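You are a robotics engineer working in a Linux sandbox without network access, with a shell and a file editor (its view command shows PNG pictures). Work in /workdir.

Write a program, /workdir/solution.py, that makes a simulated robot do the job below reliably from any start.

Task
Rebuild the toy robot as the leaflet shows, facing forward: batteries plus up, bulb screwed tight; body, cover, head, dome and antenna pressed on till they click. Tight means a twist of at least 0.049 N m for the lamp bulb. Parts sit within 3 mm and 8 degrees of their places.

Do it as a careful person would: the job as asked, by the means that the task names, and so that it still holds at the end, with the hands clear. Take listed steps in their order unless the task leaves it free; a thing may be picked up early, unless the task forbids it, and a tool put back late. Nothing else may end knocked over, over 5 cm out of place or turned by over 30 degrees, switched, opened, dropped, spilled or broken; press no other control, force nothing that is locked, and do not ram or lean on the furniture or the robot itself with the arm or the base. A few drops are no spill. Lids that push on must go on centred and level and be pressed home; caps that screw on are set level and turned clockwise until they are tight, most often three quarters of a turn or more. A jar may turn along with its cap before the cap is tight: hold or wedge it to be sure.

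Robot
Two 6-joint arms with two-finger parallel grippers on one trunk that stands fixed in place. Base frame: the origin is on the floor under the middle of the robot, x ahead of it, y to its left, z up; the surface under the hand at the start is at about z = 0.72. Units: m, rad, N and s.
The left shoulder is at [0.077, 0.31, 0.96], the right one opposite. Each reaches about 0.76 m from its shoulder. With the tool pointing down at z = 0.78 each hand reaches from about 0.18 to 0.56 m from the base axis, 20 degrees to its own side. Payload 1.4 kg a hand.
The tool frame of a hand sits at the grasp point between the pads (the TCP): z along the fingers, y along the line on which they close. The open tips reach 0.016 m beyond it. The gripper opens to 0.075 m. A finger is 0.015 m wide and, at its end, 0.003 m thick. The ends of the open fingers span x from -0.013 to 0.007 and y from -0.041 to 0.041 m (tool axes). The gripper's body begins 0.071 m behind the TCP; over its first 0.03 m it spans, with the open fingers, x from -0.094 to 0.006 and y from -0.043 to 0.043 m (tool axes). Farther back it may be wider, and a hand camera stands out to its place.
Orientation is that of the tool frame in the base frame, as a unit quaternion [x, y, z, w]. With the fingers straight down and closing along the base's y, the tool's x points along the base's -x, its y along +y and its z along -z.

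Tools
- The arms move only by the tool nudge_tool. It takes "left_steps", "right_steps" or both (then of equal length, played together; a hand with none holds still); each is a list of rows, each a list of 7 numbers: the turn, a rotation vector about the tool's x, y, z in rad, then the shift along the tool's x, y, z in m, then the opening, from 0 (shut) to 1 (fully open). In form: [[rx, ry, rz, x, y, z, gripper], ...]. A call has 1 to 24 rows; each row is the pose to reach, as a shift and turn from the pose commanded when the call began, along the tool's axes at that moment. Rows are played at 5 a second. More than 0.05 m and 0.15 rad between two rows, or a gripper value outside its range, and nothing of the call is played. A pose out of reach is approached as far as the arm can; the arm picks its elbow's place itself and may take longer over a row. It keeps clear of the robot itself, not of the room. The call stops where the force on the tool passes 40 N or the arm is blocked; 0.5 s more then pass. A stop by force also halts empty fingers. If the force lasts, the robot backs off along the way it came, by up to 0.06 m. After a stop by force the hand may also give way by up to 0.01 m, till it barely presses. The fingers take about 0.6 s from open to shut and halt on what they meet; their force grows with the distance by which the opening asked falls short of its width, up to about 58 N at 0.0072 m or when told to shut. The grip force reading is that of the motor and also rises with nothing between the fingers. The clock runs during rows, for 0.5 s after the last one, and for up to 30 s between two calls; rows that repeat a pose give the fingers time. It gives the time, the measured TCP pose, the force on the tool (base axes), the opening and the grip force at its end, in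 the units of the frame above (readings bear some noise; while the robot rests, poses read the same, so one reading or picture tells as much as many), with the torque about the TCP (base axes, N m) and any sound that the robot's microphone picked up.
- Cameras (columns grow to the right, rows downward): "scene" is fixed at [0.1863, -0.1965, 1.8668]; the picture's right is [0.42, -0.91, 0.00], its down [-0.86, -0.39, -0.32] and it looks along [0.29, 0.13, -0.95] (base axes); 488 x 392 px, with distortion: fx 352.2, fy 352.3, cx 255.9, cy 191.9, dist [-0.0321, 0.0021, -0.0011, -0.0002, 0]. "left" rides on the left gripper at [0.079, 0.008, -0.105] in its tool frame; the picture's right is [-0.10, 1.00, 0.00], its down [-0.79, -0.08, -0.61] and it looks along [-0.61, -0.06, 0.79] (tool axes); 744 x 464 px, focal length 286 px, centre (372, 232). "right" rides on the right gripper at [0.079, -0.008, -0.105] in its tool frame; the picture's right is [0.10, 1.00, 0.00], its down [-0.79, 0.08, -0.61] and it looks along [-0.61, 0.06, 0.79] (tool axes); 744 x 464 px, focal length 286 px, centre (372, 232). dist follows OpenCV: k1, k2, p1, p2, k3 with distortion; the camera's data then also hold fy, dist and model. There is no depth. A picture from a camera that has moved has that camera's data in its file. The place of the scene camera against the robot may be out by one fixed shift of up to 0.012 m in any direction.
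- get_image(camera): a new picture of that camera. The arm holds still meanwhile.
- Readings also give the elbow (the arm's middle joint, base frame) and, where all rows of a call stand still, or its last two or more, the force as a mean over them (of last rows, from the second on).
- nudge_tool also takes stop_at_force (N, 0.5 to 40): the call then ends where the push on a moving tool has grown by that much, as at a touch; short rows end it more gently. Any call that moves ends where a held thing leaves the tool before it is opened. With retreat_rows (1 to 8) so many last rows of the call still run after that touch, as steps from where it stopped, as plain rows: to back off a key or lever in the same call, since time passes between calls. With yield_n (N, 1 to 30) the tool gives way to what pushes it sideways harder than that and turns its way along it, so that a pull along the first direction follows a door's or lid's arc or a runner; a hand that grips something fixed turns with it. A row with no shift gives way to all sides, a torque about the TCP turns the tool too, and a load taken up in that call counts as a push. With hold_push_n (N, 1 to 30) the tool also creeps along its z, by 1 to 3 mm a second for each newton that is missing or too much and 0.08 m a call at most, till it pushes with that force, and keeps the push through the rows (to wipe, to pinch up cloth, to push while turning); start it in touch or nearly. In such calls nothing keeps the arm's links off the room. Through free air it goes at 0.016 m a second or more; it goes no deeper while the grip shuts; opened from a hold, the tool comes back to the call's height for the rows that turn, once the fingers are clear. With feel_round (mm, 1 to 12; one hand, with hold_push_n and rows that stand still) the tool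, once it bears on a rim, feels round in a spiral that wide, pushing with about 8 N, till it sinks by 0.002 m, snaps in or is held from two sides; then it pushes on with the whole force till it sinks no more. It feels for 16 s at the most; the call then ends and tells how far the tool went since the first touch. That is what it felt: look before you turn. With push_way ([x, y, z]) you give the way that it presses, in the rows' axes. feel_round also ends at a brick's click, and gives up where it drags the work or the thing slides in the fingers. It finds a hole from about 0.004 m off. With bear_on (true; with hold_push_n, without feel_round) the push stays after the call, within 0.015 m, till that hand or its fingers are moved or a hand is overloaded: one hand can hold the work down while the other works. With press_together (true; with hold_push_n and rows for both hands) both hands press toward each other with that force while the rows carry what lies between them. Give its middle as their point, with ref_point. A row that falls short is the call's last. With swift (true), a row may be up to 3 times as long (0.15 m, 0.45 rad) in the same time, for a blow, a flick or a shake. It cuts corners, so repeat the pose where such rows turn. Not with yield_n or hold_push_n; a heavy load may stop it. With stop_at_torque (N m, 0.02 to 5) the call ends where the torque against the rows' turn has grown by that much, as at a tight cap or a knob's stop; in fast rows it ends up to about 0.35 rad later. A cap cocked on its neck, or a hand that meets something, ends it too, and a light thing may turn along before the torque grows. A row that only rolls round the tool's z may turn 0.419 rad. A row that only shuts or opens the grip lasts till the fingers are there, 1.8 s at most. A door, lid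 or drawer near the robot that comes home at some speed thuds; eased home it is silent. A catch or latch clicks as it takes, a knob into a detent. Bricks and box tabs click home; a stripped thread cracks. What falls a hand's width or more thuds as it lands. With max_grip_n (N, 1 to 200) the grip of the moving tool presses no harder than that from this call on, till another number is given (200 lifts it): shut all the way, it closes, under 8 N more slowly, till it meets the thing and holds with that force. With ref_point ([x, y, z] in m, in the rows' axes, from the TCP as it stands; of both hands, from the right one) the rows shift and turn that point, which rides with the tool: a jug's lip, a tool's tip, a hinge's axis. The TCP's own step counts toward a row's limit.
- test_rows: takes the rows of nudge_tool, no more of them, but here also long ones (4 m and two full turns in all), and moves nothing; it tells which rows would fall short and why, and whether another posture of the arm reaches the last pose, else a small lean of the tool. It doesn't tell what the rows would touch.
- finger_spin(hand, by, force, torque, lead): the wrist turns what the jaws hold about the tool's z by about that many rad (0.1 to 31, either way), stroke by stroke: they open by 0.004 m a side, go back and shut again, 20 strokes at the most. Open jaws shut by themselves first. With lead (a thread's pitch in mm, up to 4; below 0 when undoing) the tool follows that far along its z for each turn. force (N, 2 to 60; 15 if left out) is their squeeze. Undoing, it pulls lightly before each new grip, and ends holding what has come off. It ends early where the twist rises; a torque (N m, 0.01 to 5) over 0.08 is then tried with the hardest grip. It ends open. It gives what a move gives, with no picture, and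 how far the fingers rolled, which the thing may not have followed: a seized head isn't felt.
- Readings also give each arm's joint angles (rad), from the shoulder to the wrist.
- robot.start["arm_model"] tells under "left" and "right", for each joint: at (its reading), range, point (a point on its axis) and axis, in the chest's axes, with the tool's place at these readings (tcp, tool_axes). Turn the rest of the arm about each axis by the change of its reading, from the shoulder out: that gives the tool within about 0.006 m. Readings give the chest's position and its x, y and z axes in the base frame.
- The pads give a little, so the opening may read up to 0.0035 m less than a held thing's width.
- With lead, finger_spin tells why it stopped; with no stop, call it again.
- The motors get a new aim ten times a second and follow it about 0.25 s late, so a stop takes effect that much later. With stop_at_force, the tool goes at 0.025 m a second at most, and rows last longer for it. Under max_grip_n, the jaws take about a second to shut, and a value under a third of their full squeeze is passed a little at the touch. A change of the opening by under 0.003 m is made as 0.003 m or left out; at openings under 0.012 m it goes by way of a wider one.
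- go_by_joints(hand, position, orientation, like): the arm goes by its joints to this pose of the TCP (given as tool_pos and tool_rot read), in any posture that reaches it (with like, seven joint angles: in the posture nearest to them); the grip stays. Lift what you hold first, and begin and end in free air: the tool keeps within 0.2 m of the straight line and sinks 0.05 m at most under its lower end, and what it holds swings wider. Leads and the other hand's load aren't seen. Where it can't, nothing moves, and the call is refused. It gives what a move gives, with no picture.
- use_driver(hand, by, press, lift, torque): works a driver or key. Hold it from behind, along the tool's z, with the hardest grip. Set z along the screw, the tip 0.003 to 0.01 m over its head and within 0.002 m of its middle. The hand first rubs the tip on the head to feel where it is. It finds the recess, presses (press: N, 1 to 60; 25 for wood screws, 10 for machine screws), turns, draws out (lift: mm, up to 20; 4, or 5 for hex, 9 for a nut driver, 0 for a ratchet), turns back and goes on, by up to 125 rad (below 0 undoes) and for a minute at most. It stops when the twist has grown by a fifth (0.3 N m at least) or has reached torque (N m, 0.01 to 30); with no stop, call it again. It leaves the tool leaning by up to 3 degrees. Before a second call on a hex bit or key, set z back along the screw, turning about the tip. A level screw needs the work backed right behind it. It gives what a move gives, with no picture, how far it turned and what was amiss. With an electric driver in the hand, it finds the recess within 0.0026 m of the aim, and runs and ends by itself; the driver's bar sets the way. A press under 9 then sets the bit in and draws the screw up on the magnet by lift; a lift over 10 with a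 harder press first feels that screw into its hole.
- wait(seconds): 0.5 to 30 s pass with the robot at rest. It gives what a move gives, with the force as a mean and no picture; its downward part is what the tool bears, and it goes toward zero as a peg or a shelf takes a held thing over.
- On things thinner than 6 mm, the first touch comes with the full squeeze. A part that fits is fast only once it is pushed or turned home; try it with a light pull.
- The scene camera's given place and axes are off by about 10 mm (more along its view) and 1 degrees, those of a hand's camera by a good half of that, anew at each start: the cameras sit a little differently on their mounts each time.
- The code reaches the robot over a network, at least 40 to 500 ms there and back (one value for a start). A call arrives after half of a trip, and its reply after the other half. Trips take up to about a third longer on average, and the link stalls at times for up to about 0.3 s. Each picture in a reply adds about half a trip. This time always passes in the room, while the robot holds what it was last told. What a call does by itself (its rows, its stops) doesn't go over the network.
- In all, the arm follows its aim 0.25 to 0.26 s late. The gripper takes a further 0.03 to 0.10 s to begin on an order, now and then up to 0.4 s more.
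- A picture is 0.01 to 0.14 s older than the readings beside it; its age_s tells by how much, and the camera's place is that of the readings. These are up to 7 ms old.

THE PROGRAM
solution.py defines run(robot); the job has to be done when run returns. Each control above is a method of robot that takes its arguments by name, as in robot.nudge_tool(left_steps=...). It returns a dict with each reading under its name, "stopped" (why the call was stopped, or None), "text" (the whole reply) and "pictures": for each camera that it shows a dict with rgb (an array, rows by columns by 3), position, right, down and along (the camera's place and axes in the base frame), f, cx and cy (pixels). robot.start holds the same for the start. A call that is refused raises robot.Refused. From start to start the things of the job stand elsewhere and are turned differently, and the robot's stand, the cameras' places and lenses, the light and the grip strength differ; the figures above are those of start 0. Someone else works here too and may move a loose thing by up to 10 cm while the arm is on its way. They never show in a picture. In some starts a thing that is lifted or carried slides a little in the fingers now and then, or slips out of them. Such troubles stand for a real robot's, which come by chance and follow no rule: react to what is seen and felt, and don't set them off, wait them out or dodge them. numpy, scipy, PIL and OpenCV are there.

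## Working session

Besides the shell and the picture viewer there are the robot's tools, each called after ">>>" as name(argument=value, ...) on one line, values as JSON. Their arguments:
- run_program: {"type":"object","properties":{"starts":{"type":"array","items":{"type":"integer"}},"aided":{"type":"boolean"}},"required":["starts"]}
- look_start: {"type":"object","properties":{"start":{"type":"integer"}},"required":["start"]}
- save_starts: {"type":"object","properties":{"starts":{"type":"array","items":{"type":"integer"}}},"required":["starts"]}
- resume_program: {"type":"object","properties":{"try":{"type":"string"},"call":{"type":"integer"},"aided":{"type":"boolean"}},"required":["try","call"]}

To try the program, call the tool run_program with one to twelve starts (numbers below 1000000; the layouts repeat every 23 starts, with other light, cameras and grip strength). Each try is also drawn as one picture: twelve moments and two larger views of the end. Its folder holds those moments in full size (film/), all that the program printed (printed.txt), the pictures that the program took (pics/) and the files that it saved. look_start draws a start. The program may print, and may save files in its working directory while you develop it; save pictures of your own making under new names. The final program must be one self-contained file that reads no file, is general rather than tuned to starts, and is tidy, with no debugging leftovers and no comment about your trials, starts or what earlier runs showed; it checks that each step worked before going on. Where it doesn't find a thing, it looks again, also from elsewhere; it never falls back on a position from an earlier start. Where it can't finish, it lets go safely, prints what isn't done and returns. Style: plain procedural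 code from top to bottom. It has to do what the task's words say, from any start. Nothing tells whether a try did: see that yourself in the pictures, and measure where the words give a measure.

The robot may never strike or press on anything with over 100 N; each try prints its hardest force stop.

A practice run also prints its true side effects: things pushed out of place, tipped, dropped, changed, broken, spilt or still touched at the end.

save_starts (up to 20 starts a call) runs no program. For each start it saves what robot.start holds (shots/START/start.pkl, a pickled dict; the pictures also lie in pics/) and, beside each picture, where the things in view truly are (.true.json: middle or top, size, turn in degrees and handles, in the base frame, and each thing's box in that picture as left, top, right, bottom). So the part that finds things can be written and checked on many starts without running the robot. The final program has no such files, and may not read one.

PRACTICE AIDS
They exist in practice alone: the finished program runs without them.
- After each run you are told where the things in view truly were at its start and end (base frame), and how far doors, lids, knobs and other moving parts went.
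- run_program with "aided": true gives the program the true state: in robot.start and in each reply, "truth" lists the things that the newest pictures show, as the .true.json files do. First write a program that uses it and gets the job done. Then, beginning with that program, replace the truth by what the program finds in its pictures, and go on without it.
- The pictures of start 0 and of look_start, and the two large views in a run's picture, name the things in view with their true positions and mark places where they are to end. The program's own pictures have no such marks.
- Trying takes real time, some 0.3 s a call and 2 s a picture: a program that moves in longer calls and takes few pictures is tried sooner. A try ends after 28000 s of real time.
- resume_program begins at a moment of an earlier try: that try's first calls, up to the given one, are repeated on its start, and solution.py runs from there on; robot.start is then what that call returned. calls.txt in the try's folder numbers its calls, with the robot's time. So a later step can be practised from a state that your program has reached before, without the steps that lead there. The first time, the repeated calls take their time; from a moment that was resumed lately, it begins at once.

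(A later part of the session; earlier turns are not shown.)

```bash
cd /workdir; export OMP_NUM_THREADS=1 OPENBLAS_NUM_THREADS=1; cp dev/solution_031.py solution.py; cat src/i_skills.py
```

```text
# ---------------------------------------------------------------- Picking up and putting down

SQUEEZE = dict(base=45, body=40, cover=40, head=40, bulb=15, dome=20)  # N; 25 for the rest
PRESSED = 0.045  # how far below its place a hand is aimed when it presses hardest


def hands_for(point):
    """The hands in the order in which they suit for a look at a place."""
    return sorted(SIDE, key=lambda hand: bool(riding(hand)) - SIDE[hand] * point[1])


def look_at(points, distance, tilt, across=None):
    """Looks at a place with the hand that can. Gives that hand, and how well each thing showed."""
    for hand in hands_for(points.mean(0)):
        with contextlib.suppress(RuntimeError):
            aim_camera(hand, points, distance, tilt, across)
            return hand, look(hand)
    raise RuntimeError('no camera has a view of the place')


def doubt_of(name, frame='room'):
    """How far (m) a thing's outer points may be from where they are thought to be."""
    A = adjoint(shift(-shape(name)['middle'])) @ relative(frame, name)[1]
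    variance = np.diag(A @ now['P'] @ A.T)
    return np.sqrt(variance[3:].sum() + variance[:2 if kind_of(name) in ROUND else 3].sum() * shape(name)['radius'] ** 2)


def landmarks(name):
    return apply(where(name), shape(name)['middle'] + 1.1 * (thing_balls(name)[:60:4, :3] - shape(name)['middle']))


def line_of_sight(hand, point):
    return (point - where(hand + ' camera')[:3, 3]) * [1, 1, 0]


def inspect(name):
    """Looks at a loose thing from close by, and from other sides if that leaves a doubt. Tells whether it was there."""
    across, shown = None, False
    for _ in range(3):
        hand, scores = look_at(landmarks(name), 0.125 + shape(name)['radius'], 40, across)
        shown = shown or scores[name] > 0
        if trust_in(name) < 0.55:
            return False
        if shown and not frames[name].get('rivals') and doubt_of(name, hand) < 2.5 * MM and trust_in(name) > 0.7:
            break
        across = line_of_sight(hand, middle_of(name))
    if not shown:
        frames[name].update(trust=0, misses=1)
    return shown


def widest_opening(name, tool, width):
    """As wide an opening as there is room for round a thing."""
    for opening in np.minimum(width + np.array([18, 12]) * MM, 75 * MM):
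        balls = placed(np.array([tool, tool @ rise(-0.015)]), gripper_balls(round(opening / MM)))
        balls[..., 2] = np.maximum(balls[..., 2], TABLE + 0.006 + balls[..., 3])
        if gap_to_room(balls, [name]).min() > 2.5 * MM:
            return opening
    return opening_for(width)


def watch(hand, name):
    """Looks at a thing that the hand is about to touch, and at its neighbours. It must be where it was."""
    before = where(name)
    near = [other for other in known() if other != name and np.linalg.norm(middle_of(other) - middle_of(name)) < 0.13]
    if look(hand, [name] + near)[name] and frames[name]['misses'] and 'step' not in frames[name]:
        raise RuntimeError(f'the {kind_of(name)} is not where it was')
    moved = np.linalg.norm(apply(before, shape(name)['corners']) - apply(where(name), shape(name)['corners']), axis=1).max()
    if moved > 0.012 + 0.05 * shape(name)['radius']:
        raise RuntimeError(f'the {kind_of(name)} has moved')


def surround(name, hand, grip, width):
    """Gets the open jaws round a thing. Where they have little room, they try a little to either side too."""
    kind, opening = kind_of(name), widest_opening(name, where(name) @ grip, width)
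    claim(hand, where(name) @ grip, rise(-PRESSED * ('step' in frames[name] and kind != 'bulb')) @ where(name) @ grip)
    go(hand, joints_for(hand, where(name) @ grip @ rise(-back_of(kind, grip))), opening)
    watch(hand, name)
    slack, depth = (opening - width) / 2 / MM, depth_of(kind, grip)
    for aside in (0, 1.3, -1.3)[:3 if slack < 5 else 1]:
        before = grip @ shift([0, aside * MM, -depth - 0.003])
        bring(hand, where(name) @ before, TIPS, 3, 0.45 * slack, 2)
        if slack < 5:
            watch(hand, name)
            bring(hand, where(name) @ before, TIPS, 2.5, 0.3 * slack, 3)
            bring(hand, where(name) @ before @ rise(min(depth, 0.005)), TIPS, 2.5, 0.45 * slack, 2)
        glide(hand, where(name) @ grip, 0.004)
        if np.linalg.norm(miss_of(hand, where(name) @ grip, TIPS)[3:]) < 0.007:
            return bring(hand, where(name) @ grip, TIPS, 4, [2, 2, 1.2 if kind in SLIM else 2.5], 2 + is_sunk(name))
        glide(hand, where(name) @ grip @ rise(-depth - 0.012), 0.005)
        touch(name, 3)
        watch(hand, name)
    raise RuntimeError(f'the fingers did not get round the {kind}')


def touch(name, amount):
    """A thing, or the toy that it is on, may have moved by about so many mm and degrees."""
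    mover, moved = might_move(name)
    loosen(mover, moved * (amount / 5) ** 2)


def take_hold(name, hand, grip, width):
    """Shuts the jaws on a thing. On an arm they must read no wider than it is, or they have caught its post as well."""
    surround(name, hand, grip, width)
    opening, excess = arms[hand]['opening'], 0 if kind_of(name) == 'arm' and is_sunk(name) else 2.5 * MM
    set_jaws(hand, 0, max_grip_n=SQUEEZE.get(kind_of(name), 25))
    if not -min(4.5 * MM, 0.75 * width) < arms[hand]['width'] - width < excess:
        set_jaws(hand, opening)
        frames[name]['resting'] = False
        disturb(name, 15, 6)
        raise RuntimeError(f'the jaws did not shut squarely on the {kind_of(name)}')
    disturb(name, 3, 1.5)
    move_onto(hand, name)
    frames[name].update(width=arms[hand]['width'], resting=False, fumbles=0, awkward=False)
    assume(hand, name, inv(grip), apply(grip, TIPS), [1, 1e3, 1.5], [1e3, 0.3, 1e3])


def has_slipped(name):
    return arms[frames[name]['on']]['width'] < max(frames[name]['width'] - 3.5 * MM, 0.4 * frames[name]['width'])


def sight_held(name, views, doubted=False):
    """Measures how a thing sits in the jaws. It must be there, and about as it was."""
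    kind, before = kind_of(name), frames[name]['pose']
    if has_slipped(name):
        raise RuntimeError(f'the {kind} has slipped from the jaws')
    score = sight_part(name, views, doubted)
    if frames[name]['misses']:
        frames[name]['pose'] = before
        raise RuntimeError(f'the {kind} cannot be made out in the jaws')
    change = untwist(shift(-TIPS) @ frames[name]['pose'] @ inv(before) @ shift(TIPS))
    if np.linalg.norm(change[:3]) > 22 * DEG or np.linalg.norm(change[3:]) > 0.012:
        raise RuntimeError(f'the {kind} sits another way in the jaws')
    return score


def check_hold(name):
    """Looks at a held thing afresh, for it may have slid."""
    hand = frames[name]['on']
    loosen(name, play_in_jaws(name, 2, 1.3))
    return sight_held(name, {hand: take_view(hand)})


def is_lifted(foam, hand):
    """Whether a picture shows a foam raised off the table."""
    model, view, eye = shape(foam), take_view(hand), where(hand + ' camera')
    prior, others = spread_about(where(foam), model['middle'], 4, 6), screens_round(hand, foam)
    fits = [fit_near(view, model, inv(eye) @ rise(height) @ where(foam), prior, others) for height in (0, LIFT / 2, LIFT)]
    found = fits[np.argmax([found['score'] - 0.04 * k for k, found in enumerate(fits)])]
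    lift = apply(eye @ found['pose'], model['corners']) - apply(where(foam), model['corners'])
    return found['score'] > FOUND and found['shown'] > 40 and lift[:, 2].max() > 7 * MM


def pick(name, move):
    """Takes a thing and lifts it. If it jams in its foam, it is let go again."""
    hand, foams = move['hand'], [foam for foam in FOAMS if foam in frames and is_sunk(name) and name in carried(foam)]
    frames[name]['fumbles'] += 1
    relabel(name, move['turn'])
    frames[name]['rivals'] = [(inv(move['turn']) @ S @ move['turn'], lag) for S, lag in frames[name].get('rivals') or []]
    take_hold(name, hand, move['grip'], move['width'])
    frames[name]['taken'] = where(hand)
    above = rise(max(LIFT, frames[name].pop('lift', 0))) @ where(hand)
    glide(hand, above, 0.005)
    if miss_of(hand, above, TIPS)[5] > 0.007:
        dip(hand, TIPS, -miss_of(hand, above, TIPS)[5])
    if any(miss_of(hand, above, TIPS)[5] > 0.012 or is_lifted(foam, hand) for foam in foams):
        glide(hand, frames[name]['taken'], 0.004)
        let_go(name)
        raise RuntimeError(f'the {kind_of(name)} is jammed in its foam')
    check_hold(name)


def let_go(name, parent='room'):
    """Opens the jaws and draws the hand back."""
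    hand = frames[name]['on']
    move_onto(parent, name)
    open_up(hand, name, frames[name]['width'])


def open_up(hand, name, width):
    relax(hand)
    set_jaws(hand, min(widest_opening(name, where(hand), width + 1 * MM), width + 13 * MM))
    disturb(name, 3, 1.5)
    draw_back(hand, back_of(kind_of(name), inv(where(name)) @ where(hand)))


def draw_back(hand, back=0.035):
    """Takes the hand back along its fingers, or as near to that as it can go."""
    tool = where(hand)
    for T in (tool @ rise(-back), rise(0.4 * back) @ tool @ rise(-0.6 * back), rise(back) @ tool):
        if leeway(joints_for(hand, T)) > 0:
            return glide(hand, T, 0.006)


def put_down(name, target):
    hand = frames[name]['on']
    claim(hand, target @ inv(frames[name]['pose']))
    go(hand, joints_for(hand, rise(0.022) @ target @ inv(frames[name]['pose'])))
    check_hold(name)
    glide(hand, rise(-0.002) @ target @ inv(frames[name]['pose']), 0.004)
    let_go(name)
    look(hand)


def put_back(name):
    """Lets a held thing go where it was taken."""
    hand, tool = frames[name]['on'], frames[name]['taken']
    claim(hand, tool)
    go(hand, joints_for(hand, rise(LIFT) @ tool))
    bring(hand, rise(0.018) @ tool, TIPS, 2, 0.7, 3)
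    glide(hand, tool, 0.003)
    let_go(name)
    disturb(name, 8, 5)
    look(hand)


def shove(name, hand, grip, width, way, travel, move, met, **_):
    """Pushes a thing along the table with the shut fingers, or pulls it in a grip."""
    if width > 0:
        surround(name, hand, grip, width)
        set_jaws(hand, 0, max_grip_n=25)
    else:
        claim(hand, where(name) @ grip, shift(way * travel) @ where(name) @ grip)
        go(hand, joints_for(hand, where(name) @ grip @ rise(-back_of(kind_of(name), grip))), 0)
        watch(hand, name)
        bring(hand, where(name) @ grip, TIPS_END, 4, 1.8, 2)
    start, middle = where(name) @ grip, middle_of(name)
    push_along(hand, shift(way * (travel + 2 * MM)) @ start, way)
    share = np.clip(miss_of(hand, start, TIPS_END)[3:] @ -way / travel, 0, 1)
    move = shift(middle) @ twist(share * untwist(shift(-middle) @ move @ shift(middle))) @ shift(-middle)
    frames[name].setdefault('origin', where(name))
    for other in carried(name) + met:
        frames[other].update(pose=move @ frames[other]['pose'], resting=False, fumbles=0)
        disturb(other, [2, 2, 7], [7, 7, 2])
    if width > 0:
        set_jaws(hand, width + 0.018)
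    else:
        glide(hand, shift(-0.008 * way) @ where(hand), 0.005)
    draw_back(hand, 0.05)
    look(hand)
    inspect(name)


# ---------------------------------------------------------------- Putting parts in and making them fast

TIGHT = 0.07  # N m; well over the twist that makes the bulb tight
ASIDES = [[(0, 0)] * 3, [(0, 0), (0.7, 0), (-0.7, 0), (0, 0.7), (0, -0.7)], [(0, 0), (1, 1), (-1, -1), (1, -1), (-1, 1)]]  # mm


def foot_of(kind):
    """The point of a part that meets its seat first."""
    return np.array([0, 0, 0.064 - ENTRY['arm'] * MM if kind == 'arm' else 0])


def off_seat(name, step):
    """The turn (rad) and the shift of its foot (m) by which a part is off its seat, in the seat's axes."""
    T, foot = inv(seat_of(step)) @ relative(step[1], name)[0], foot_of(step[0])
    tilt = np.r_[np.cross([0, 0, 1], T[:3, 2])[:2], 0] if step[0] in ROUND and T[2, 2] > 0 else untwist(T)[:3]
    return np.r_[tilt, apply(T, foot) - foot]


def look_at_toy(name, doubted=False):
    """Both cameras look at the toy and a part for it, first the one that did not bring the part. Gives how well the part showed."""
    views = {hand: take_view(hand) for hand in (OTHER[now['worker']], now['worker'])}
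    touch('base', 0.25)
    scores = [(other, sight(view, hand, other)) for hand, view in views.items() for other in known() if frames[other].get('home')]
    seen = [score for other, score in scores if score and kind_of(other) in ('base', 'body', 'cover', 'head')]
    if 0 < max(seen, default=0) < 0.45:
        frames['base']['lost'] = True
        raise RuntimeError('the toy is not where it was')
    if frames[name]['on'] not in SIDE:
        return sight_part(name, views, doubted)
    loosen(name, play_in_jaws(name, 0.3, 0.15))
    return sight_held(name, views, doubted)


def watch_from_aside(hand, step, watcher, beside):
    """Aims a camera at the mouth of a seat, across another camera's line of sight and clear of the other arm."""
    mouth = apply(where(step[1]) @ seat_of(step), foot_of(step[0])) + [0, 0, ENTRY[step[0]] * MM]
    ring = mouth + [(x, y, z) for x, y in ((0.012, 0), (-0.012, 0), (0, 0.012), (0, -0.012)) for z in (0.002, 0.014)]
    if arms[hand]['opening'] > 0.01:
        set_jaws(hand, 0.004)
    aim_camera(hand, ring, 0.14, 60, line_of_sight(watcher, mouth), beside)


def line_up(name, step, height, aside=(0, 0)):
    """Brings a part just over its seat, where a dip of the shoulder will lead it in."""
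    hand, kind, off = frames[name]['on'], step[0], off_seat(name, step)
    if np.linalg.norm(off[:3]) > 35 * DEG or np.linalg.norm(off[3:5]) > 0.035:
        raise RuntimeError(f'the {kind} is far from its seat')
    point = apply(frames[name]['pose'], foot_of(kind))
    slant = point_rates(hand, point)[3:, 1]
    over = slant / slant[2] * height + np.array([*aside, ENTRY[kind]]) * MM
    fine, tries = (1.0, 3) if height > 3 * MM else (0.5 if kind in ('leg', 'body', 'head') else 0.3, 4)
    bring(hand, shift(over) @ where(step[1]) @ seat_of(step) @ inv(frames[name]['pose']), point,
          [1.3, 1.3, 6 if kind in ROUND else 0.6 if kind in ('panel', 'cover') else 1.2], [fine, fine, 1.3], tries)


def lead_in(name, step, asides):
    """Gets a part's foot into its seat, trying round about if it lands on the rim. Tells whether it is in."""
    hand, kind, entry = frames[name]['on'], step[0], ENTRY[step[0]] * MM
    line_up(name, step, 4 * MM)
    look_at_toy(name)
    for aside in asides:
        line_up(name, step, 2.2 * MM, aside)
        point = apply(frames[name]['pose'], foot_of(kind))
        dip(hand, point, off_seat(name, step)[5] - entry + min(entry, 5 * MM) + 1 * MM)
        look_at_toy(name)
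        if entry - 3 * MM < off_seat(name, step)[5] < entry + 1.5 * MM:
            press(hand, point, 3.0 if where(hand)[2, 2] < -0.8 else 2.0, 0.6)
            relax(hand)
            look_at_toy(name)
        height = off_seat(name, step)[5]
        if height < IN[kind] * MM or height > entry + 3 * MM:
            return height < entry
        dip(hand, point, height - entry - 2.2 * MM)
    return False


def press_home(hand, point):
    """Presses harder and harder till there is a click."""
    with contextlib.suppress(RuntimeError):
        for force in (6, 11, 15, 18, 21, 24, 27, 30):
            if not now['clicked']:
                press(hand, point, force, 0.5 * (force > 20))
    relax(hand)


def lower_in(name, step, height):
    """Takes a part that has entered down its seat. Tells whether it may be let go."""
    hand, kind = frames[name]['on'], step[0]
    point, upright = apply(frames[name]['pose'], foot_of(kind)), where(hand)[2, 2] < -np.cos(32 * DEG)
    if kind in PRESSED_HELD and upright:
        press_home(hand, point)
        if not now['clicked']:
            look_at_toy(name)
        return now['clicked'] or off_seat(name, step)[5] < IN[kind] * MM
    for _ in range(2):
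        glide(hand, where(step[1]) @ seat_of(step) @ rise(height - 1 * MM) @ inv(frames[name]['pose']), 0.003)
        if off_seat(name, step)[5] < height + (8 if kind in LET_GO else 4.6) * MM:
            break
        press(hand, point, 3.0 if upright else 2.0, 0.6)
        relax(hand)
    return True


def put_in(name, step, target):
    """Puts a held part into its seat while the other camera watches, from another side after each failure."""
    hand, kind, seat = frames[name]['on'], step[0], where(step[1]) @ seat_of(step)
    height = apply(inv(seat) @ target, shape(name)['middle'])[2] - shape(name)['middle'][2]
    relabel(name, inv(target) @ seat @ rise(height))
    frames[name]['rivals'] = [] if kind == 'leg' else frames[name]['rivals']
    hovers = np.array([hover_of(kind, share) for share in (1, 0.8, 0.6, 0.45)])
    hover = hovers[np.argmax(np.minimum(leeway(joints_for(hand, seat @ hovers @ inv(frames[name]['pose']))), 0))]
    low, high = np.array([seat @ rise(height), seat @ hover]) @ inv(frames[name]['pose'])
    tools = [low, high, low @ rise(-back_of(kind, inv(frames[name]['pose'])))] + [rise(-PRESSED) @ low] * (kind in PRESSED_HELD)
    claim(hand, *tools)
    go(hand, joints_for(hand, high))
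    check_hold(name)
    now['clicked'] = False
    for watcher, asides in zip([hand, OTHER[hand], OTHER[hand]], ASIDES):
        watch_from_aside(OTHER[hand], step, watcher, list(joints_for(hand, np.array(tools))))
        loosen(name, play_in_jaws(name, 1.5, 1.5))
        look_at_toy(name, True)
        if lead_in(name, step, asides) and lower_in(name, step, height):
            break
        glide(hand, rise(hover[2, 3] - off_seat(name, step)[5]) @ where(hand), 0.004)
        touch(step[1], 1.5)
        disturb(step[1], [0.1, 0.1, 1], [0.4, 0.4, 0.1])
        look_at_toy(name)
    else:
        raise RuntimeError(f'the {kind} does not go in')
    frames[name].update(step=step, presses=0, reviews=0)
    let_go(name, step[1])
    if kind in LET_GO:
        enter(name, step[1], seat_of(step), spread(0.7, [0.3, 0.3, 2]))


def press_on_top(name, step):
    """Presses a part home with the tips of the shut fingers."""
    leans = np.array([0, 7, -7, 14, -14, 22, -22]) * DEG
    top = dict(body=0.07, head=0.04).get(step[0], shape(name)['corners'][:, 2].max())
    grips = rise(top) @ turn(2, np.arange(0, 360, 15) * DEG)[:, None] @ turn(1, np.pi + leans) @ shift(-TIPS_END)
    cost, hand, grip = easiest(name, grips.reshape(-1, 4, 4), -7 * MM, [rise(0.015)], np.tile(5 * np.abs(leans), 24))
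    if cost == np.inf:
        raise RuntimeError(f'no hand can get on top of the {step[0]}')
    claim(hand, where(name) @ grip, rise(-PRESSED) @ where(name) @ grip)
    go(hand, joints_for(hand, rise(0.015) @ where(name) @ grip), 0)
    watch(hand, name)
    bring(hand, rise(0.004) @ where(name) @ grip, TIPS_END, 3, [0.9, 0.9, 1.5], 3)
    dip(hand, TIPS_END, 7 * MM)
    press_home(hand, TIPS_END)
    glide(hand, rise(0.025) @ where(hand), 0.005)


def press_by_grip(name, step):
    """Grips a part from above where it stands and presses it home: hard if it has a catch, else lightly."""
    grips, widths, extra = (np.concatenate([column] * len(symmetries(step[0]))) for column in grips_of(step[0]))
    grips = np.repeat(symmetries(step[0]), len(grips_of(step[0])[0]), 0) @ grips
    lean = np.arccos(np.clip(-(where(name) @ grips)[:, 2, 2], -1, 1))
    choices = [(*easiest(name, grips[some], width, [rise(-max(0, off_seat(name, step)[5]))], extra[some] + 3 * lean[some]), width)
               for width in np.unique(widths[lean < 33 * DEG]) for some in [(lean < 33 * DEG) & (widths == width)]]
    cost, hand, grip, width = min(choices, key=lambda choice: choice[0], default=[np.inf] * 4)
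    if cost == np.inf:
        raise RuntimeError(f'no hand can grip the {step[0]} from above')
    surround(name, hand, grip, width)
    set_jaws(hand, 0, max_grip_n=SQUEEZE.get(step[0], 40))
    point = apply(inv(where(hand)) @ where(name), foot_of(step[0]))
    if step[0] in CLICKS:
        press_home(hand, point)
    else:
        press(hand, point, 6, 0.7)
    open_up(hand, name, width)


def askew(heading):
    """The turn (rad) that would give the toy this heading."""
    return untwist(turn(2, heading) @ inv(where('base')))[2]


def turn_toy(angle):
    """Grips the toy by its cover, or its head once that is on, and turns it on the table, a little farther for the give in wrist and pads."""
    name = 'head' if frames.get('head', {}).get('home') else 'cover'
    middle, (grips, widths, extra) = shift(middle_of('base')), grips_of(name)
    moves = middle @ turn(2, np.linspace(0, angle + 3 * DEG * np.sign(angle), 20)[1:]) @ inv(middle)
    some = (widths == widths[0]) & (grips[:, 2, 2] < -0.85)
    ends = [leeway(joints_for(hand, moves[-1] @ where(name) @ rise(0.03) @ grips[some])) for hand in SIDE]
    cost, hand, grip = easiest(name, grips[some], widths[0], [], extra[some] + np.where(np.array(ends) > 0.1, 0, np.inf))
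    if cost == np.inf:
        raise RuntimeError('no hand can turn the toy')
    claim(hand, *moves[::6] @ where(name) @ grip)
    surround(name, hand, grip, widths[0])
    set_jaws(hand, 0, max_grip_n=SQUEEZE[name])
    held = inv(where(hand)) @ where('base')
    try:
        swing(hand, moves @ where(hand))
    finally:
        frames['base'].update(pose=where(hand) @ held, resting=False)
        disturb('base', [1, 1, 4], [3, 3, 1.5])
    open_up(hand, name, widths[0])
    make_fast(name, frames[name]['step'])
    look(hand)
    inspect('base')


def twist_bulb(hand, name, angle):
    """Turns the bulb in the jaws clockwise. Tells whether its twist ended the stroke."""
    axis = shift(apply(where(hand), apply(inv(where(hand)), middle_of(name)) * [1, 0, 1]))
    turns = [turn(2, -part) @ rise(-min(2 * part, 1) * MM) for part in np.linspace(0, angle, 17)[1:]]
    try:
        swing(hand, axis @ np.array(turns) @ inv(axis) @ where(hand), stop_at_torque=TIGHT)
    except RuntimeError as stop:
        if 'torque' not in str(stop) and 'twist' not in str(stop):
            raise
        return True
    return False


def screw_tight(name):
    """Turns the bulb stroke by stroke, with a grip that slips before it can strip the thread, till it twice resists. Tells whether it did."""
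    half, width, leans = 0.9, 14.6 * MM, np.array([0, 6, -6, 12, -12]) * DEG
    rolls = where(name) @ turn(2, np.array([-half, half])) @ inv(where(name))
    grips = rise(0.0195) @ turn(2, np.arange(0, 360, 15) * DEG)[:, None] @ turn(1, np.pi + leans) @ shift([1.5 * MM, 0, -0.011])
    cost, hand, grip = easiest(name, grips.reshape(-1, 4, 4), width, rolls, np.tile(6 * np.abs(leans), 24))
    if cost == np.inf:
        raise RuntimeError('no hand can turn the bulb')
    claim(hand, *(rolls @ where(name) @ grip))
    surround(name, hand, turn(2, half) @ grip, width)
    opening, stops = arms[hand]['opening'], 0
    for stroke in range(20):
        set_jaws(hand, 0, max_grip_n=12 + max(0, stroke - 13))
        if abs(arms[hand]['width'] - width) < 2.5 * MM:
            stops += twist_bulb(hand, name, 2 * half)
        set_jaws(hand, opening)
        disturb(name, 0.3, [0.2, 0.2, 0.7])
        if stops > 1:
            break
        reached = untwist(inv(where(name)) @ where(hand) @ inv(grip))[2]
        swing(hand, where(name) @ turn(2, np.linspace(reached, half, 15)[1:]) @ grip)
        look_at_toy(name)
        bring(hand, where(name) @ turn(2, half) @ grip, TIPS, 4, [1.2, 1.2, 1.5], 2)
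    draw_back(hand)
    return stops > 1
```

```bash
cd /workdir; cat src/j_run.py
```

```text
# ---------------------------------------------------------------- The job

def troubles():
    return RuntimeError, LookupError, np.linalg.LinAlgError, now['robot'].Refused


def survey():
    for hand, swings in (('left', [0, -24]), ('right', [-15, 12])):
        for q in lookouts(hand, swings):
            with contextlib.suppress(RuntimeError):
                go(hand, q, 75 * MM)
                look(hand)
        with contextlib.suppress(RuntimeError):
            go(hand, home(hand))


def sighted(kind):
    """A loose part of a kind that is known and proves to be there, or None. One that has been moved already comes first, then the nearest."""
    for name in sorted(loose(kind), key=lambda name: (-frames[name].get('handled', 0), middle_of(name)[0])):
        if trust_in(name) and inspect(name):
            return name
    return None


def locate(kind):
    """Finds a loose part: where it was, else round about there, else anywhere on the table."""
    name = sighted(kind)
    places = [middle_of(other) * [1, 1, 0] for other in loose(kind)]
    grid = [np.array([x, y, 0]) for x in (0.28, 0.42, 0.56, 0.69) for y in np.arange(-0.5, 0.4, 0.14)]
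    start = places[0] if places else np.array([0.55, 0.2 if kind in ('leg', 'battery', 'panel', 'body') else -0.3, 0])
    for k, place in enumerate(places + sorted(grid, key=lambda place: np.linalg.norm(place - start))):
        if name:
            break
        with contextlib.suppress(RuntimeError):
            look_at(place + [(x, y, TABLE + 0.02) for x in (-0.04, 0.04) for y in (-0.04, 0.04)], 0.25 if k < len(places) else 0.19, 20)
            name = sighted(kind)
    if not name:
        raise LookupError(f'no {kind} is to be seen')
    return name


def make_way(name, step):
    """Sets a neighbour aside, or gives the thing or a foam a shove. Tells whether there was such a thing to do."""
    other, push = way_out(name, step) or (None, None)
    if push:
        shove(other, **push)
    elif other and inspect(other):
        move = plan(other, None)
        if move:
            pick(other, move)
            set_aside(other)
    frames[name].update(fumbles=0, handled=1)
    return other is not None


def set_aside(name):
    move = not frames[name]['misses'] and plan(name, None)
    if move:
        put_down(name, move['target'])
    else:
        put_back(name)


def advance(step):
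    """Takes a part one move nearer to its seat."""
    kind, held = step[0], riding('left') + riding('right')
    if frames.get('base', {}).get('lost'):
        frames['base'].pop('step', None)
        frames['base']['trust'] = 0
        frames[locate('base')].update(step=STEPS[0], lost=False)
    if held and (kind_of(held[0]) != kind or frames[held[0]]['misses']):
        return set_aside(held[0])
    if step in HEADINGS and not held and abs(askew(HEADINGS[step])) > 5 * DEG and now['turns'] < 3:
        now['turns'] += 1
        return turn_toy(askew(HEADINGS[step]))
    name = held[0] if held else locate(kind)
    if not held:
        move = plan(name, step)
        if (move is None or frames[name]['fumbles'] > 1) and make_way(name, step):
            return
        if move is None:
            frames[name]['awkward'] = True
            raise RuntimeError(f'the {kind} cannot be gripped as it lies')
        pick(name, move)
    frames[name]['handled'] = 1
    move = plan(name, step)
    if move is None:
        set_aside(name)
    elif move['last'] and kind != 'base':
        put_in(name, step, move['target'])
    else:
        put_down(name, move['target'])
        if move['last']:
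            frames[name]['step'] = step


def finish(name, step):
    """Checks a part that has been put in, and presses or screws it if it needs that. Tells whether it is home."""
    kind, frame = step[0], frames[name]
    if kind == 'base':
        off = off_seat(name, step) if inspect(name) else np.ones(6)
        if np.abs(off[:3]).max() > 8 * DEG or np.abs(off[3:]).max() > 0.015:
            del frame['step']
        return 'step' in frame
    look_at_toy(name, kind in LET_GO or frame['reviews'] > 0)
    off = off_seat(name, step)
    if (kind in CLICKS and now['clicked']) or (frame.get('tight') and off[5] < 2 * MM):
        return True
    astray = frame['misses'] or np.abs(off[:3]).max() > 12 * DEG or np.abs(off[3:5]).max() > 4 * MM or off[5] > (ENTRY[kind] + 2) * MM
    if kind not in CLICKS + ('bulb',) and off[5] < 2.2 * MM and not astray:
        return True
    if frame['reviews'] < (2 if astray else kind in LET_GO):
        return review(name, step)
    if astray or frame['presses'] > 3:
        return unseat(name, step)
    frame.update(presses=frame['presses'] + 1, reviews=0)
    if kind == 'bulb':
        frame['tight'] = screw_tight(name)
    else:
        (press_on_top if kind in CLICKS and kind != 'antenna' else press_by_grip)(name, step)
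        disturb(name, 1, [0.5, 0.5, 2 if kind in CLICKS else 5])
    return False


def review(name, step):
    """Takes both cameras to new views of a part that does not seem to be in its seat."""
    frames[name]['reviews'] += 1
    for hand in (now['worker'], OTHER[now['worker']]):
        with contextlib.suppress(RuntimeError):
            watch_from_aside(hand, step, hand, [arms[OTHER[hand]]['q']])
    return False


def unseat(name, step):
    """Counts a part as loose again, unless a thread holds it."""
    if 'tight' in frames[name] and off_seat(name, step)[5] < 3 * MM:
        raise RuntimeError('the bulb does not get tight')
    frames[name]['lift'] = hover_of(step[0])[2, 3] - off_seat(name, step)[5]
    del frames[name]['step']
    move_onto('room', name)
    raise RuntimeError(f'the {step[0]} is not in its seat')


def make_fast(name, step):
    """From now on the part counts as a piece of the toy."""
    if step[0] != 'base':
        enter(name, step[1], seat_of(step), spread_about(np.eye(4), foot_of(step[0]), [0.4, 0.4, 1.2], [0.35, 0.35, 0.25]))
    frames[name].update(home=True, rivals=[])
    now['clicked'] = False


def recover():
    """After a mishap: forgets what has left the jaws, and backs the hands off."""
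    for hand, arm in arms.items():
        for name in riding(hand):
            if has_slipped(name):
                move_onto('room', name)
                frames[name].update(pose=rise(TABLE + 0.02 - middle_of(name)[2]) @ where(name), trust=0, best=0, misses=1)
        with contextlib.suppress(*troubles()):
            if not riding(hand) and arm['opening'] < arm['width'] - 1.5 * MM:
                set_jaws(hand, arm['width'] + 7 * MM)
            for k in range(3 if riding(hand) else 1):
                if gap_at(hand, arm['q'], False) < (0.02 if riding(hand) and not k else 0.008):
                    glide(hand, rise(LIFT) @ where(hand), 0.005) if riding(hand) else draw_back(hand)
    helper = OTHER[now['worker']]
    for hand in (helper, now['worker'], helper):
        with contextlib.suppress(*troubles()):
            if travel_of(arms[helper]['q'], home(helper)) > 0.03:
                go(hand, home(hand), beside=[])


def do_step(step):
    """Works at one step of the leaflet till it is done, or has failed too often."""
    now['failed'], now['turns'], mishaps = [], 0, 0
    for _ in range(30):
        now['trying'] = []
        try:
            name = next((name for name in known() if frames[name].get('step') == step), None)
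            if name is None:
                advance(step)
            elif finish(name, step):
                make_fast(name, step)
                return True
        except troubles() as trouble:
            print(f'Trouble: {trouble}.')
            now['failed'] += now['trying']
            mishaps += 6 if isinstance(trouble, LookupError) else 1
            recover()
            if mishaps > 11:
                break
    return False


def shove_back(foam):
    """Brings a foam that has been shoved far back toward its place. Tells whether it is near enough."""
    now['failed'] = []
    for _ in range(5):
        now['trying'] = []
        try:
            if foam not in frames or strayed(foam) < 0.8:
                return True
            if inspect(foam):
                push = min(shoves_of(foam), key=lambda push: strayed(foam, push['move']) + 0.02 * push['cost'], default=None)
                if push and strayed(foam, push['move']) < strayed(foam):
                    shove(foam, **push)
        except troubles() as trouble:
            print(f'Trouble: {trouble}.')
            now['failed'] += now['trying']
            recover()
    return strayed(foam) < 1


def stand_clear():
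    """Puts down whatever is held, or else lets it go just over the table, and takes both hands away."""
    for hand in SIDE:
        with contextlib.suppress(*troubles()):
            for name in riding(hand):
                set_aside(name)
        with contextlib.suppress(*troubles()):
            go(hand, home(hand))
            for name in riding(hand):
                with contextlib.suppress(RuntimeError):
                    glide(hand, rise(TABLE + 0.002 - placed(where(hand), hand_balls(hand))[:, 2].min()) @ where(hand), stop_at_force=12)
                let_go(name)
                go(hand, home(hand))


def run(robot):
    begin(robot)
    undone = [step[0] for step in STEPS]
    try:
        for hand in SIDE:
            calibrate_camera(hand)
        survey()
        undone = [step[0] for step in itertools.dropwhile(do_step, STEPS)]
        undone += [f'putting the {foam} back' for foam in FOAMS if not shove_back(foam)]
    except troubles() as trouble:
        print(f'Trouble: {trouble}.')
    stand_clear()
    print('Not done: ' + ', '.join(undone) + '.' if undone else 'The toy robot is built.')
```

```bash
cd /workdir; cat src/b_shapes.py
```

```text
# ---------------------------------------------------------------- Shapes, made of convex pieces (sizes in mm)

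COLOURS = ['any', 'grey', 'dark', 'red', 'teal', 'orange', 'yellow', 'green', 'cream', 'steel', 'glass', 'stripe']
BOTH = (-1, 1)


def solid(points, colour, **more):
    return dict(points=np.array(points, float) * MM, colour=colour, **more)


def block(x, y, z, colour, rounded=0.0, bevel=None, **more):
    """A box given by its spans, with rounded edges, or with a bevel (width, height) at its top or, below 0, its foot."""
    low, high = np.sort([x, y, z], 1).T.astype(float)
    signs = np.array(list(itertools.product(BOTH, repeat=3)))
    points = (low + high) / 2 + signs * ((high - low) / 2 - rounded)
    if rounded:
        ways = unit(np.array([w for w in itertools.product((0, 1, 2.5), repeat=3) if max(w) == 2.5]))
        points = (points[:, None] + rounded * signs[:, None] * ways).reshape(-1, 3)
    if bevel:
        end = signs[:, 2] * bevel[1] > 0
        points = np.vstack([points[~end], points[end] - [0, 0, bevel[1]], points[end] - signs[end] * [bevel[0], bevel[0], 0]])
    return solid(points, colour, smooth=rounded > 0, **more)


def lathe(profile, colour, at=(0, 0, 0), axis=2, **more):
    """A turned piece from pairs of radius and height."""
    n = 32 if max(r for r, _ in profile) > 10 else 20
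    a = np.arange(n) * 2 * np.pi / n
    ring = np.c_[np.cos(a), np.sin(a)] * (1 + 3.3 / n ** 2)
    points = np.vstack([np.c_[r * ring, np.full(n, h)] for r, h in profile])
    return solid(np.roll(points, axis + 1, 1) + at, colour, round=axis == 2, **more)


def rod(radius, low, high, colour, **more):
    return lathe([(radius, low), (radius, high)], colour, **more)


def mark(axis, side, at, size, colour):
    """Paint, or the mouth of a hole, on a face: a rectangle (two sizes) or a disc (a radius)."""
    a = np.arange(20) * np.pi / 10
    flat = np.array([(-1, -1), (1, -1), (1, 1), (-1, 1)]) * size / 2 if np.ndim(size) else size * np.c_[np.cos(a), np.sin(a)]
    return dict(ring=(np.insert(flat, axis, 0, 1) + at) * MM, normal=np.eye(3)[axis] * side, colour=colour)


def part_pieces():
    """The pieces of each kind of thing. The origin is under its middle, and its front is toward -y."""
    base = [block((-39.7, 39.7), (-49.5, 49.5), (6.2, 30.2), 'teal', 3.3)]
    leg = [block((-13, 13), (-15, 15), (0, 50), 'grey')]
    body = [block((-39, 39), (-18, 26.2), (0, 70), 'red'), block((-39, 39), (-26.4, -18), (0, 22.4), 'red'),
            mark(1, 1, (0, 26.2, 42), (30, 20), 'any') | dict(faint=True), mark(1, -1, (0, -26.9, 10.8), (72.3, 8.5), 'yellow')]
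    cover = [block((-38.9, 38.9), (-26.2, 26.2), (0, 20), 'teal'), block((-6, 6), (-6, 6), (20, 30), 'steel', bevel=(1.4, 2.4))]
    cover += [mark(1, -1, (x, -26.8, 8.5), 3.7, 'yellow') for x in (-14.1, 0, 14.1)]
    head = [block((-25.1, 25.1), (-22, 22), (0, 40), 'grey'), rod(16.2, 40, 43, 'red', hollow=True), mark(2, 1, (0, 0, 43), 12.6, 'grey'),
            mark(2, 1, (0, 0, 40), (8.6, 8.6), 'any'), mark(2, -1, (0, 0, 0), (12.5, 12.5), 'any'), mark(1, -1, (0, -22, 11.1), (24.6, 7.9), 'any')]
    panel = [block((-24.8, 24.8), (-2, 2), (0, 60.5), 'cream', bevel=(1.2, -1.6)), mark(1, -1, (0, -2, 17.9), (36.1, 6.1), 'any')]
    for s in BOTH:
        base += [block((s * 39.8, s * 59.7), (-57.8, 57.8), (0, 26.9), 'dark', 7), block((s * 16, s * 24), (-4, 4), (30.2, 94), 'steel', bevel=(1.3, 2.1)),
                 mark(1, -1, (s * 24, -50.5, 17.8), 6.3, 'yellow')] + [mark(0, s, (s * 60, y, 13.6), 9, 'steel') for y in (-40, -13.3, 13.3, 40)]
        leg += [mark(2, s, (0, 0, 25 + s * 25), (8.5, 8.5), 'any')]
        for z in (17, 25, 33):
            leg += [mark(1, s, (0, s * 15, z), (26, 2.7), 'stripe')] + [mark(0, s, (s * 13, y, z), (7, 2.7), 'stripe') for y in (-11.5, 11.5)]
        body += [block((s * 25.4, s * 39), (-26.4, -18), (22.4, 70), 'red'), block((s * 21.1, s * 25.4), (-26.4, -23.2), (22.4, 70), 'red'),
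                 block((s * 30.1, s * 35.6), (-18.5, 18.5), (70, 75), 'grey', bevel=(1.2, 2)),
                 mark(2, 1, (s * 18, 5.3, 70), (15.3, 15.3), 'any'), mark(2, -1, (s * 20, 0, 0), (8.5, 8.5), 'any')]
        cover += [block((s * 38.9, s * 63), (-12, 12), (2.9, 20), 'teal'), mark(2, 1, (s * 51.1, 0, 20), (8.4, 8.4), 'any')]
        head += [rod(6.6, s * 25.1, s * 28, 'red', at=(0, 0, 21.7), axis=0), mark(1, -1, (s * 9.3, -22, 26.5), 6.4, 'yellow')]
        panel += [mark(1, -1, (s * 9.1, -2, 34.3), 6.9, 'grey')] + [mark(1, -1, (s * x, -2, 8.85), 3.1, 'any') for x in (4.55, 13.65)]
    arm = [block((-9, 31), (-9, 9), (64, 76), 'grey', 3.4), rod(7.5, 19, 64, 'grey', at=(22.3, 0, 0)), block((17.2, 27), (-13, 13), (0, 17.5), 'red'),
           block((-4, 4), (-4, 4), (48, 64), 'grey', bevel=(1, -1.4))]
    arm += [rod(7.8, z, z + 2.7, 'stripe', at=(22.3, 0, 0), hollow=True) for z in (29.1, 36.3, 43.6)]
    ball = np.linspace(0.2, np.pi - 0.2, 9)
    foam = block((-100, 100), (-95, 95), (0, 16), 'grey')
    return dict(
        base=base, leg=leg, body=body, cover=cover, head=head, panel=panel, arm=arm,
        battery=[rod(7.1, 0, 34.4, 'green'), rod(7.1, 34.4, 47.8, 'steel'), rod(2.6, 47.8, 49, 'steel')],
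        bulb=[rod(3.9, 0, 7.6, 'any'), lathe([(5.7, 7.6), (7.3, 12.1), (7.3, 23.8), (4, 29)], 'orange')],
        dome=[lathe([(19.8, 0), (19.8, 24.4), (15.8, 30)], 'glass', smooth=True), rod(6.8, 30, 39, 'red')]
        + [mark(2, -1, (0, 0, 0), radius, 'glass') for radius in (16.7, 19.7)],
        antenna=[rod(2.1, 0, 8, 'steel'), rod(5.8, 8, 19, 'steel'), rod(1.8, 19, 37, 'steel'), lathe(list(zip(6 * np.sin(ball), 42 - 6 * np.cos(ball))), 'red')],
        tray=[foam] + [mark(2, 1, (x, -65, 16), (16, 16), 'any') for x in (-70, -20)],
        rack=[foam] + [block((x - 11, x + 11), (54, 76), (16, 85), 'grey') for x in (-75, 30)],
        shop=[block((40, 470), (174, 300), (0, 40), 'any'), block((40, 470), (195, 330), (40, 260), 'any'), block((315, 480), (-80, 100), (0, 55), 'any')])


# Cuts through a finger from its tip back: z, then x, inner y and outer y on the camera's side and on the far side.
FINGER = np.array([(15, 5.8, 0.1, 3, -7.1, 0.1, 3), (-9.5, 5, 1.75, 7.45, -29, 0.9, 5.45), (-51, 5.3, 4.3, 24.5, -58, 2.2, 18.5),
                   (-70, 6, 4.3, 25, -94, 2.2, 20)])


def finger_pieces(opening, count=3):
    cuts = [[(x, y, z) for x, inner, outer in np.reshape(sides, (2, 3)) for y in (inner, outer)] for z, *sides in FINGER]
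    return [solid((np.array(a + b) + [0, opening / 2, 0]) * [1, s, 1], 'dark', smooth=True) for s in BOTH for a, b in zip(cuts[:count], cuts[1:])]


def points_along(a, b, step):
    n = max(1, round(np.linalg.norm(b - a) / step))
    return a + (b - a) * ((np.arange(n) + 0.5) / n)[:, None], np.linalg.norm(b - a) / n / step


def hull_of(piece):
    """The piece's hull, its distinct planes, and the plane of each of the hull's triangles."""
    hull = ConvexHull(piece['points'])
    _, first, face = np.unique(np.round(hull.equations * [1, 1, 1, 20], 4) + 0.0, axis=0, return_index=True, return_inverse=True)
    return hull, hull.equations[first], face.ravel()


def screens_of(pieces):
    """What hides the view: planes and corners of the pieces, and balls round them."""
    pieces = [p for p in pieces if 'points' in p and not p.get('hollow')]
    middles = np.array([p['points'].mean(0) for p in pieces])
    return dict(planes=[hull_of(p)[1] for p in pieces], corners=[p['points'] for p in pieces], middles=middles,
                radii=np.array([np.linalg.norm(p['points'] - m, axis=1).max() for p, m in zip(pieces, middles)]))


def prism_of(piece):
    """The upright box or cylinder round a piece: middle, half sizes and the radius by which its plan is grown."""
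    low, high = piece['points'].min(0), piece['points'].max(0)
    radius = (high - low)[0] / 2 * bool(piece.get('round'))
    return np.r_[(low + high) / 2, (high - low) / 2 - [radius, radius, 0], radius]


def buried(screens, points, depth):
    return np.any([(points @ planes[:, :3].T + planes[:, 3]).max(1) < -depth for planes in screens['planes']], 0)


def without_seams(edges, pieces):
    """Leaves out the edge points at which a face goes on flush in another of the pieces."""
    left, right, over = (buried(screens_of(pieces), edges[:, :3] + 0.1 * MM * (a * edges[:, 6:9] + b * edges[:, 9:12]), 0) for a, b in ((1, -1), (-1, 1), (1, 1)))
    return edges[over | ~(left | right) | (edges[:, 12] == 0)]


def build(pieces, step=2 * MM, grain=3 * MM):
    """A model: edge points (place, way, the two faces' normals, sharp, weight) and skin points (place, normal, colour)."""
    chance = np.random.default_rng(0)
    solids, marks = [p for p in pieces if 'points' in p], [p for p in pieces if 'ring' in p]
    edges, skin = [], []
    for piece in solids:
        (hull, planes, face), own = hull_of(piece), []
        for i, corners in enumerate(hull.simplices):
            normal = planes[face[i], :3]
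            for k, j in enumerate(hull.neighbors[i]):
                next_normal = planes[face[j], :3]
                if j > i and normal @ next_normal < 0.9995:
                    a, b = hull.points[np.delete(corners, k)]
                    points, weight = points_along(a, b, step)
                    sharp = normal @ next_normal < 0.75 and not piece.get('smooth')
                    own += [[*p, *unit(b - a), *normal, *next_normal, sharp, weight] for p in points]
            a, b, c = hull.points[corners]
            count = int(np.linalg.norm(skew(b - a) @ (c - a)) / 2 / grain ** 2 + chance.random())
            skin += [[*p, *normal, COLOURS.index(piece['colour'])] for p in chance.dirichlet([1, 1, 1], count) @ hull.points[corners]]
        edges += list(without_seams(np.array(own), [p for p in solids if p['colour'] == piece['colour'] and not p.get('hollow')] + [piece | dict(hollow=False)]))
    skin = np.array(skin)
    for piece in marks:
        ring, normal = piece['ring'], piece['normal']
        for a, b in zip(ring, np.roll(ring, -1, 0)):
            points, weight = points_along(a, b, step)
            edges += [[*p, *unit(b - a), *normal, *normal, True, weight] for p in points if not piece.get('faint')]
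        inward = np.cross(np.roll(ring, -1, 0) - ring, normal)
        inward *= np.sign(inward[0] @ (ring.mean(0) - ring[0]))
        on = (np.abs((skin[:, :3] - ring[0]) @ normal) < 1.1 * MM) & (skin[:, 3:6] @ normal > 0.9)
        skin[on & (skin[:, :3] @ inward.T > (ring * inward).sum(1)).all(1), 6] = COLOURS.index(piece['colour'])
    edges, screens = np.array(edges, float), screens_of(pieces)
    skin = skin[~buried(screens, skin[:, :3] + 0.4 * MM * skin[:, 3:6], 0)]
    corners = np.vstack([piece['points'] for piece in solids])
    corners = corners[ConvexHull(corners).vertices]
    middle = (corners.min(0) + corners.max(0)) / 2
    return dict(edges=edges[~buried(screens, edges[:, :3], 0.15 * MM)], skin=chance.permutation(skin), screens=screens, corners=corners,
                prisms=np.array([prism_of(piece) for piece in solids]), middle=middle, radius=np.linalg.norm(corners - middle, axis=1).max())


@functools.cache
def model_of(kind):
    return build(part_pieces()[kind], *dict(tray=(4 * MM, 8 * MM), rack=(4 * MM, 8 * MM), shop=(0.1, 0.05)).get(kind, ()))


@functools.cache
def gripper_screens(opening):
    body = [block((-94, 6), (-50, 50), (-92, -60), 'dark'), block((-93, -58), (-60, 60), (-66, -52), 'dark'), rod(34, -200, -92, 'dark', at=(-44, 0, 0))]
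    return screens_of(finger_pieces(opening) + body)


def finger_model(opening):
    """The fingers' outline as the hand's own camera sees it."""
    model = build(finger_pieces(opening, 2))
    x, z = model['edges'][:, 0] / MM, model['edges'][:, 2] / MM
    return model | dict(edges=model['edges'][(z > -50) & (x > -40) & (np.abs(z - FINGER[1, 0]) > 0.01)])
```

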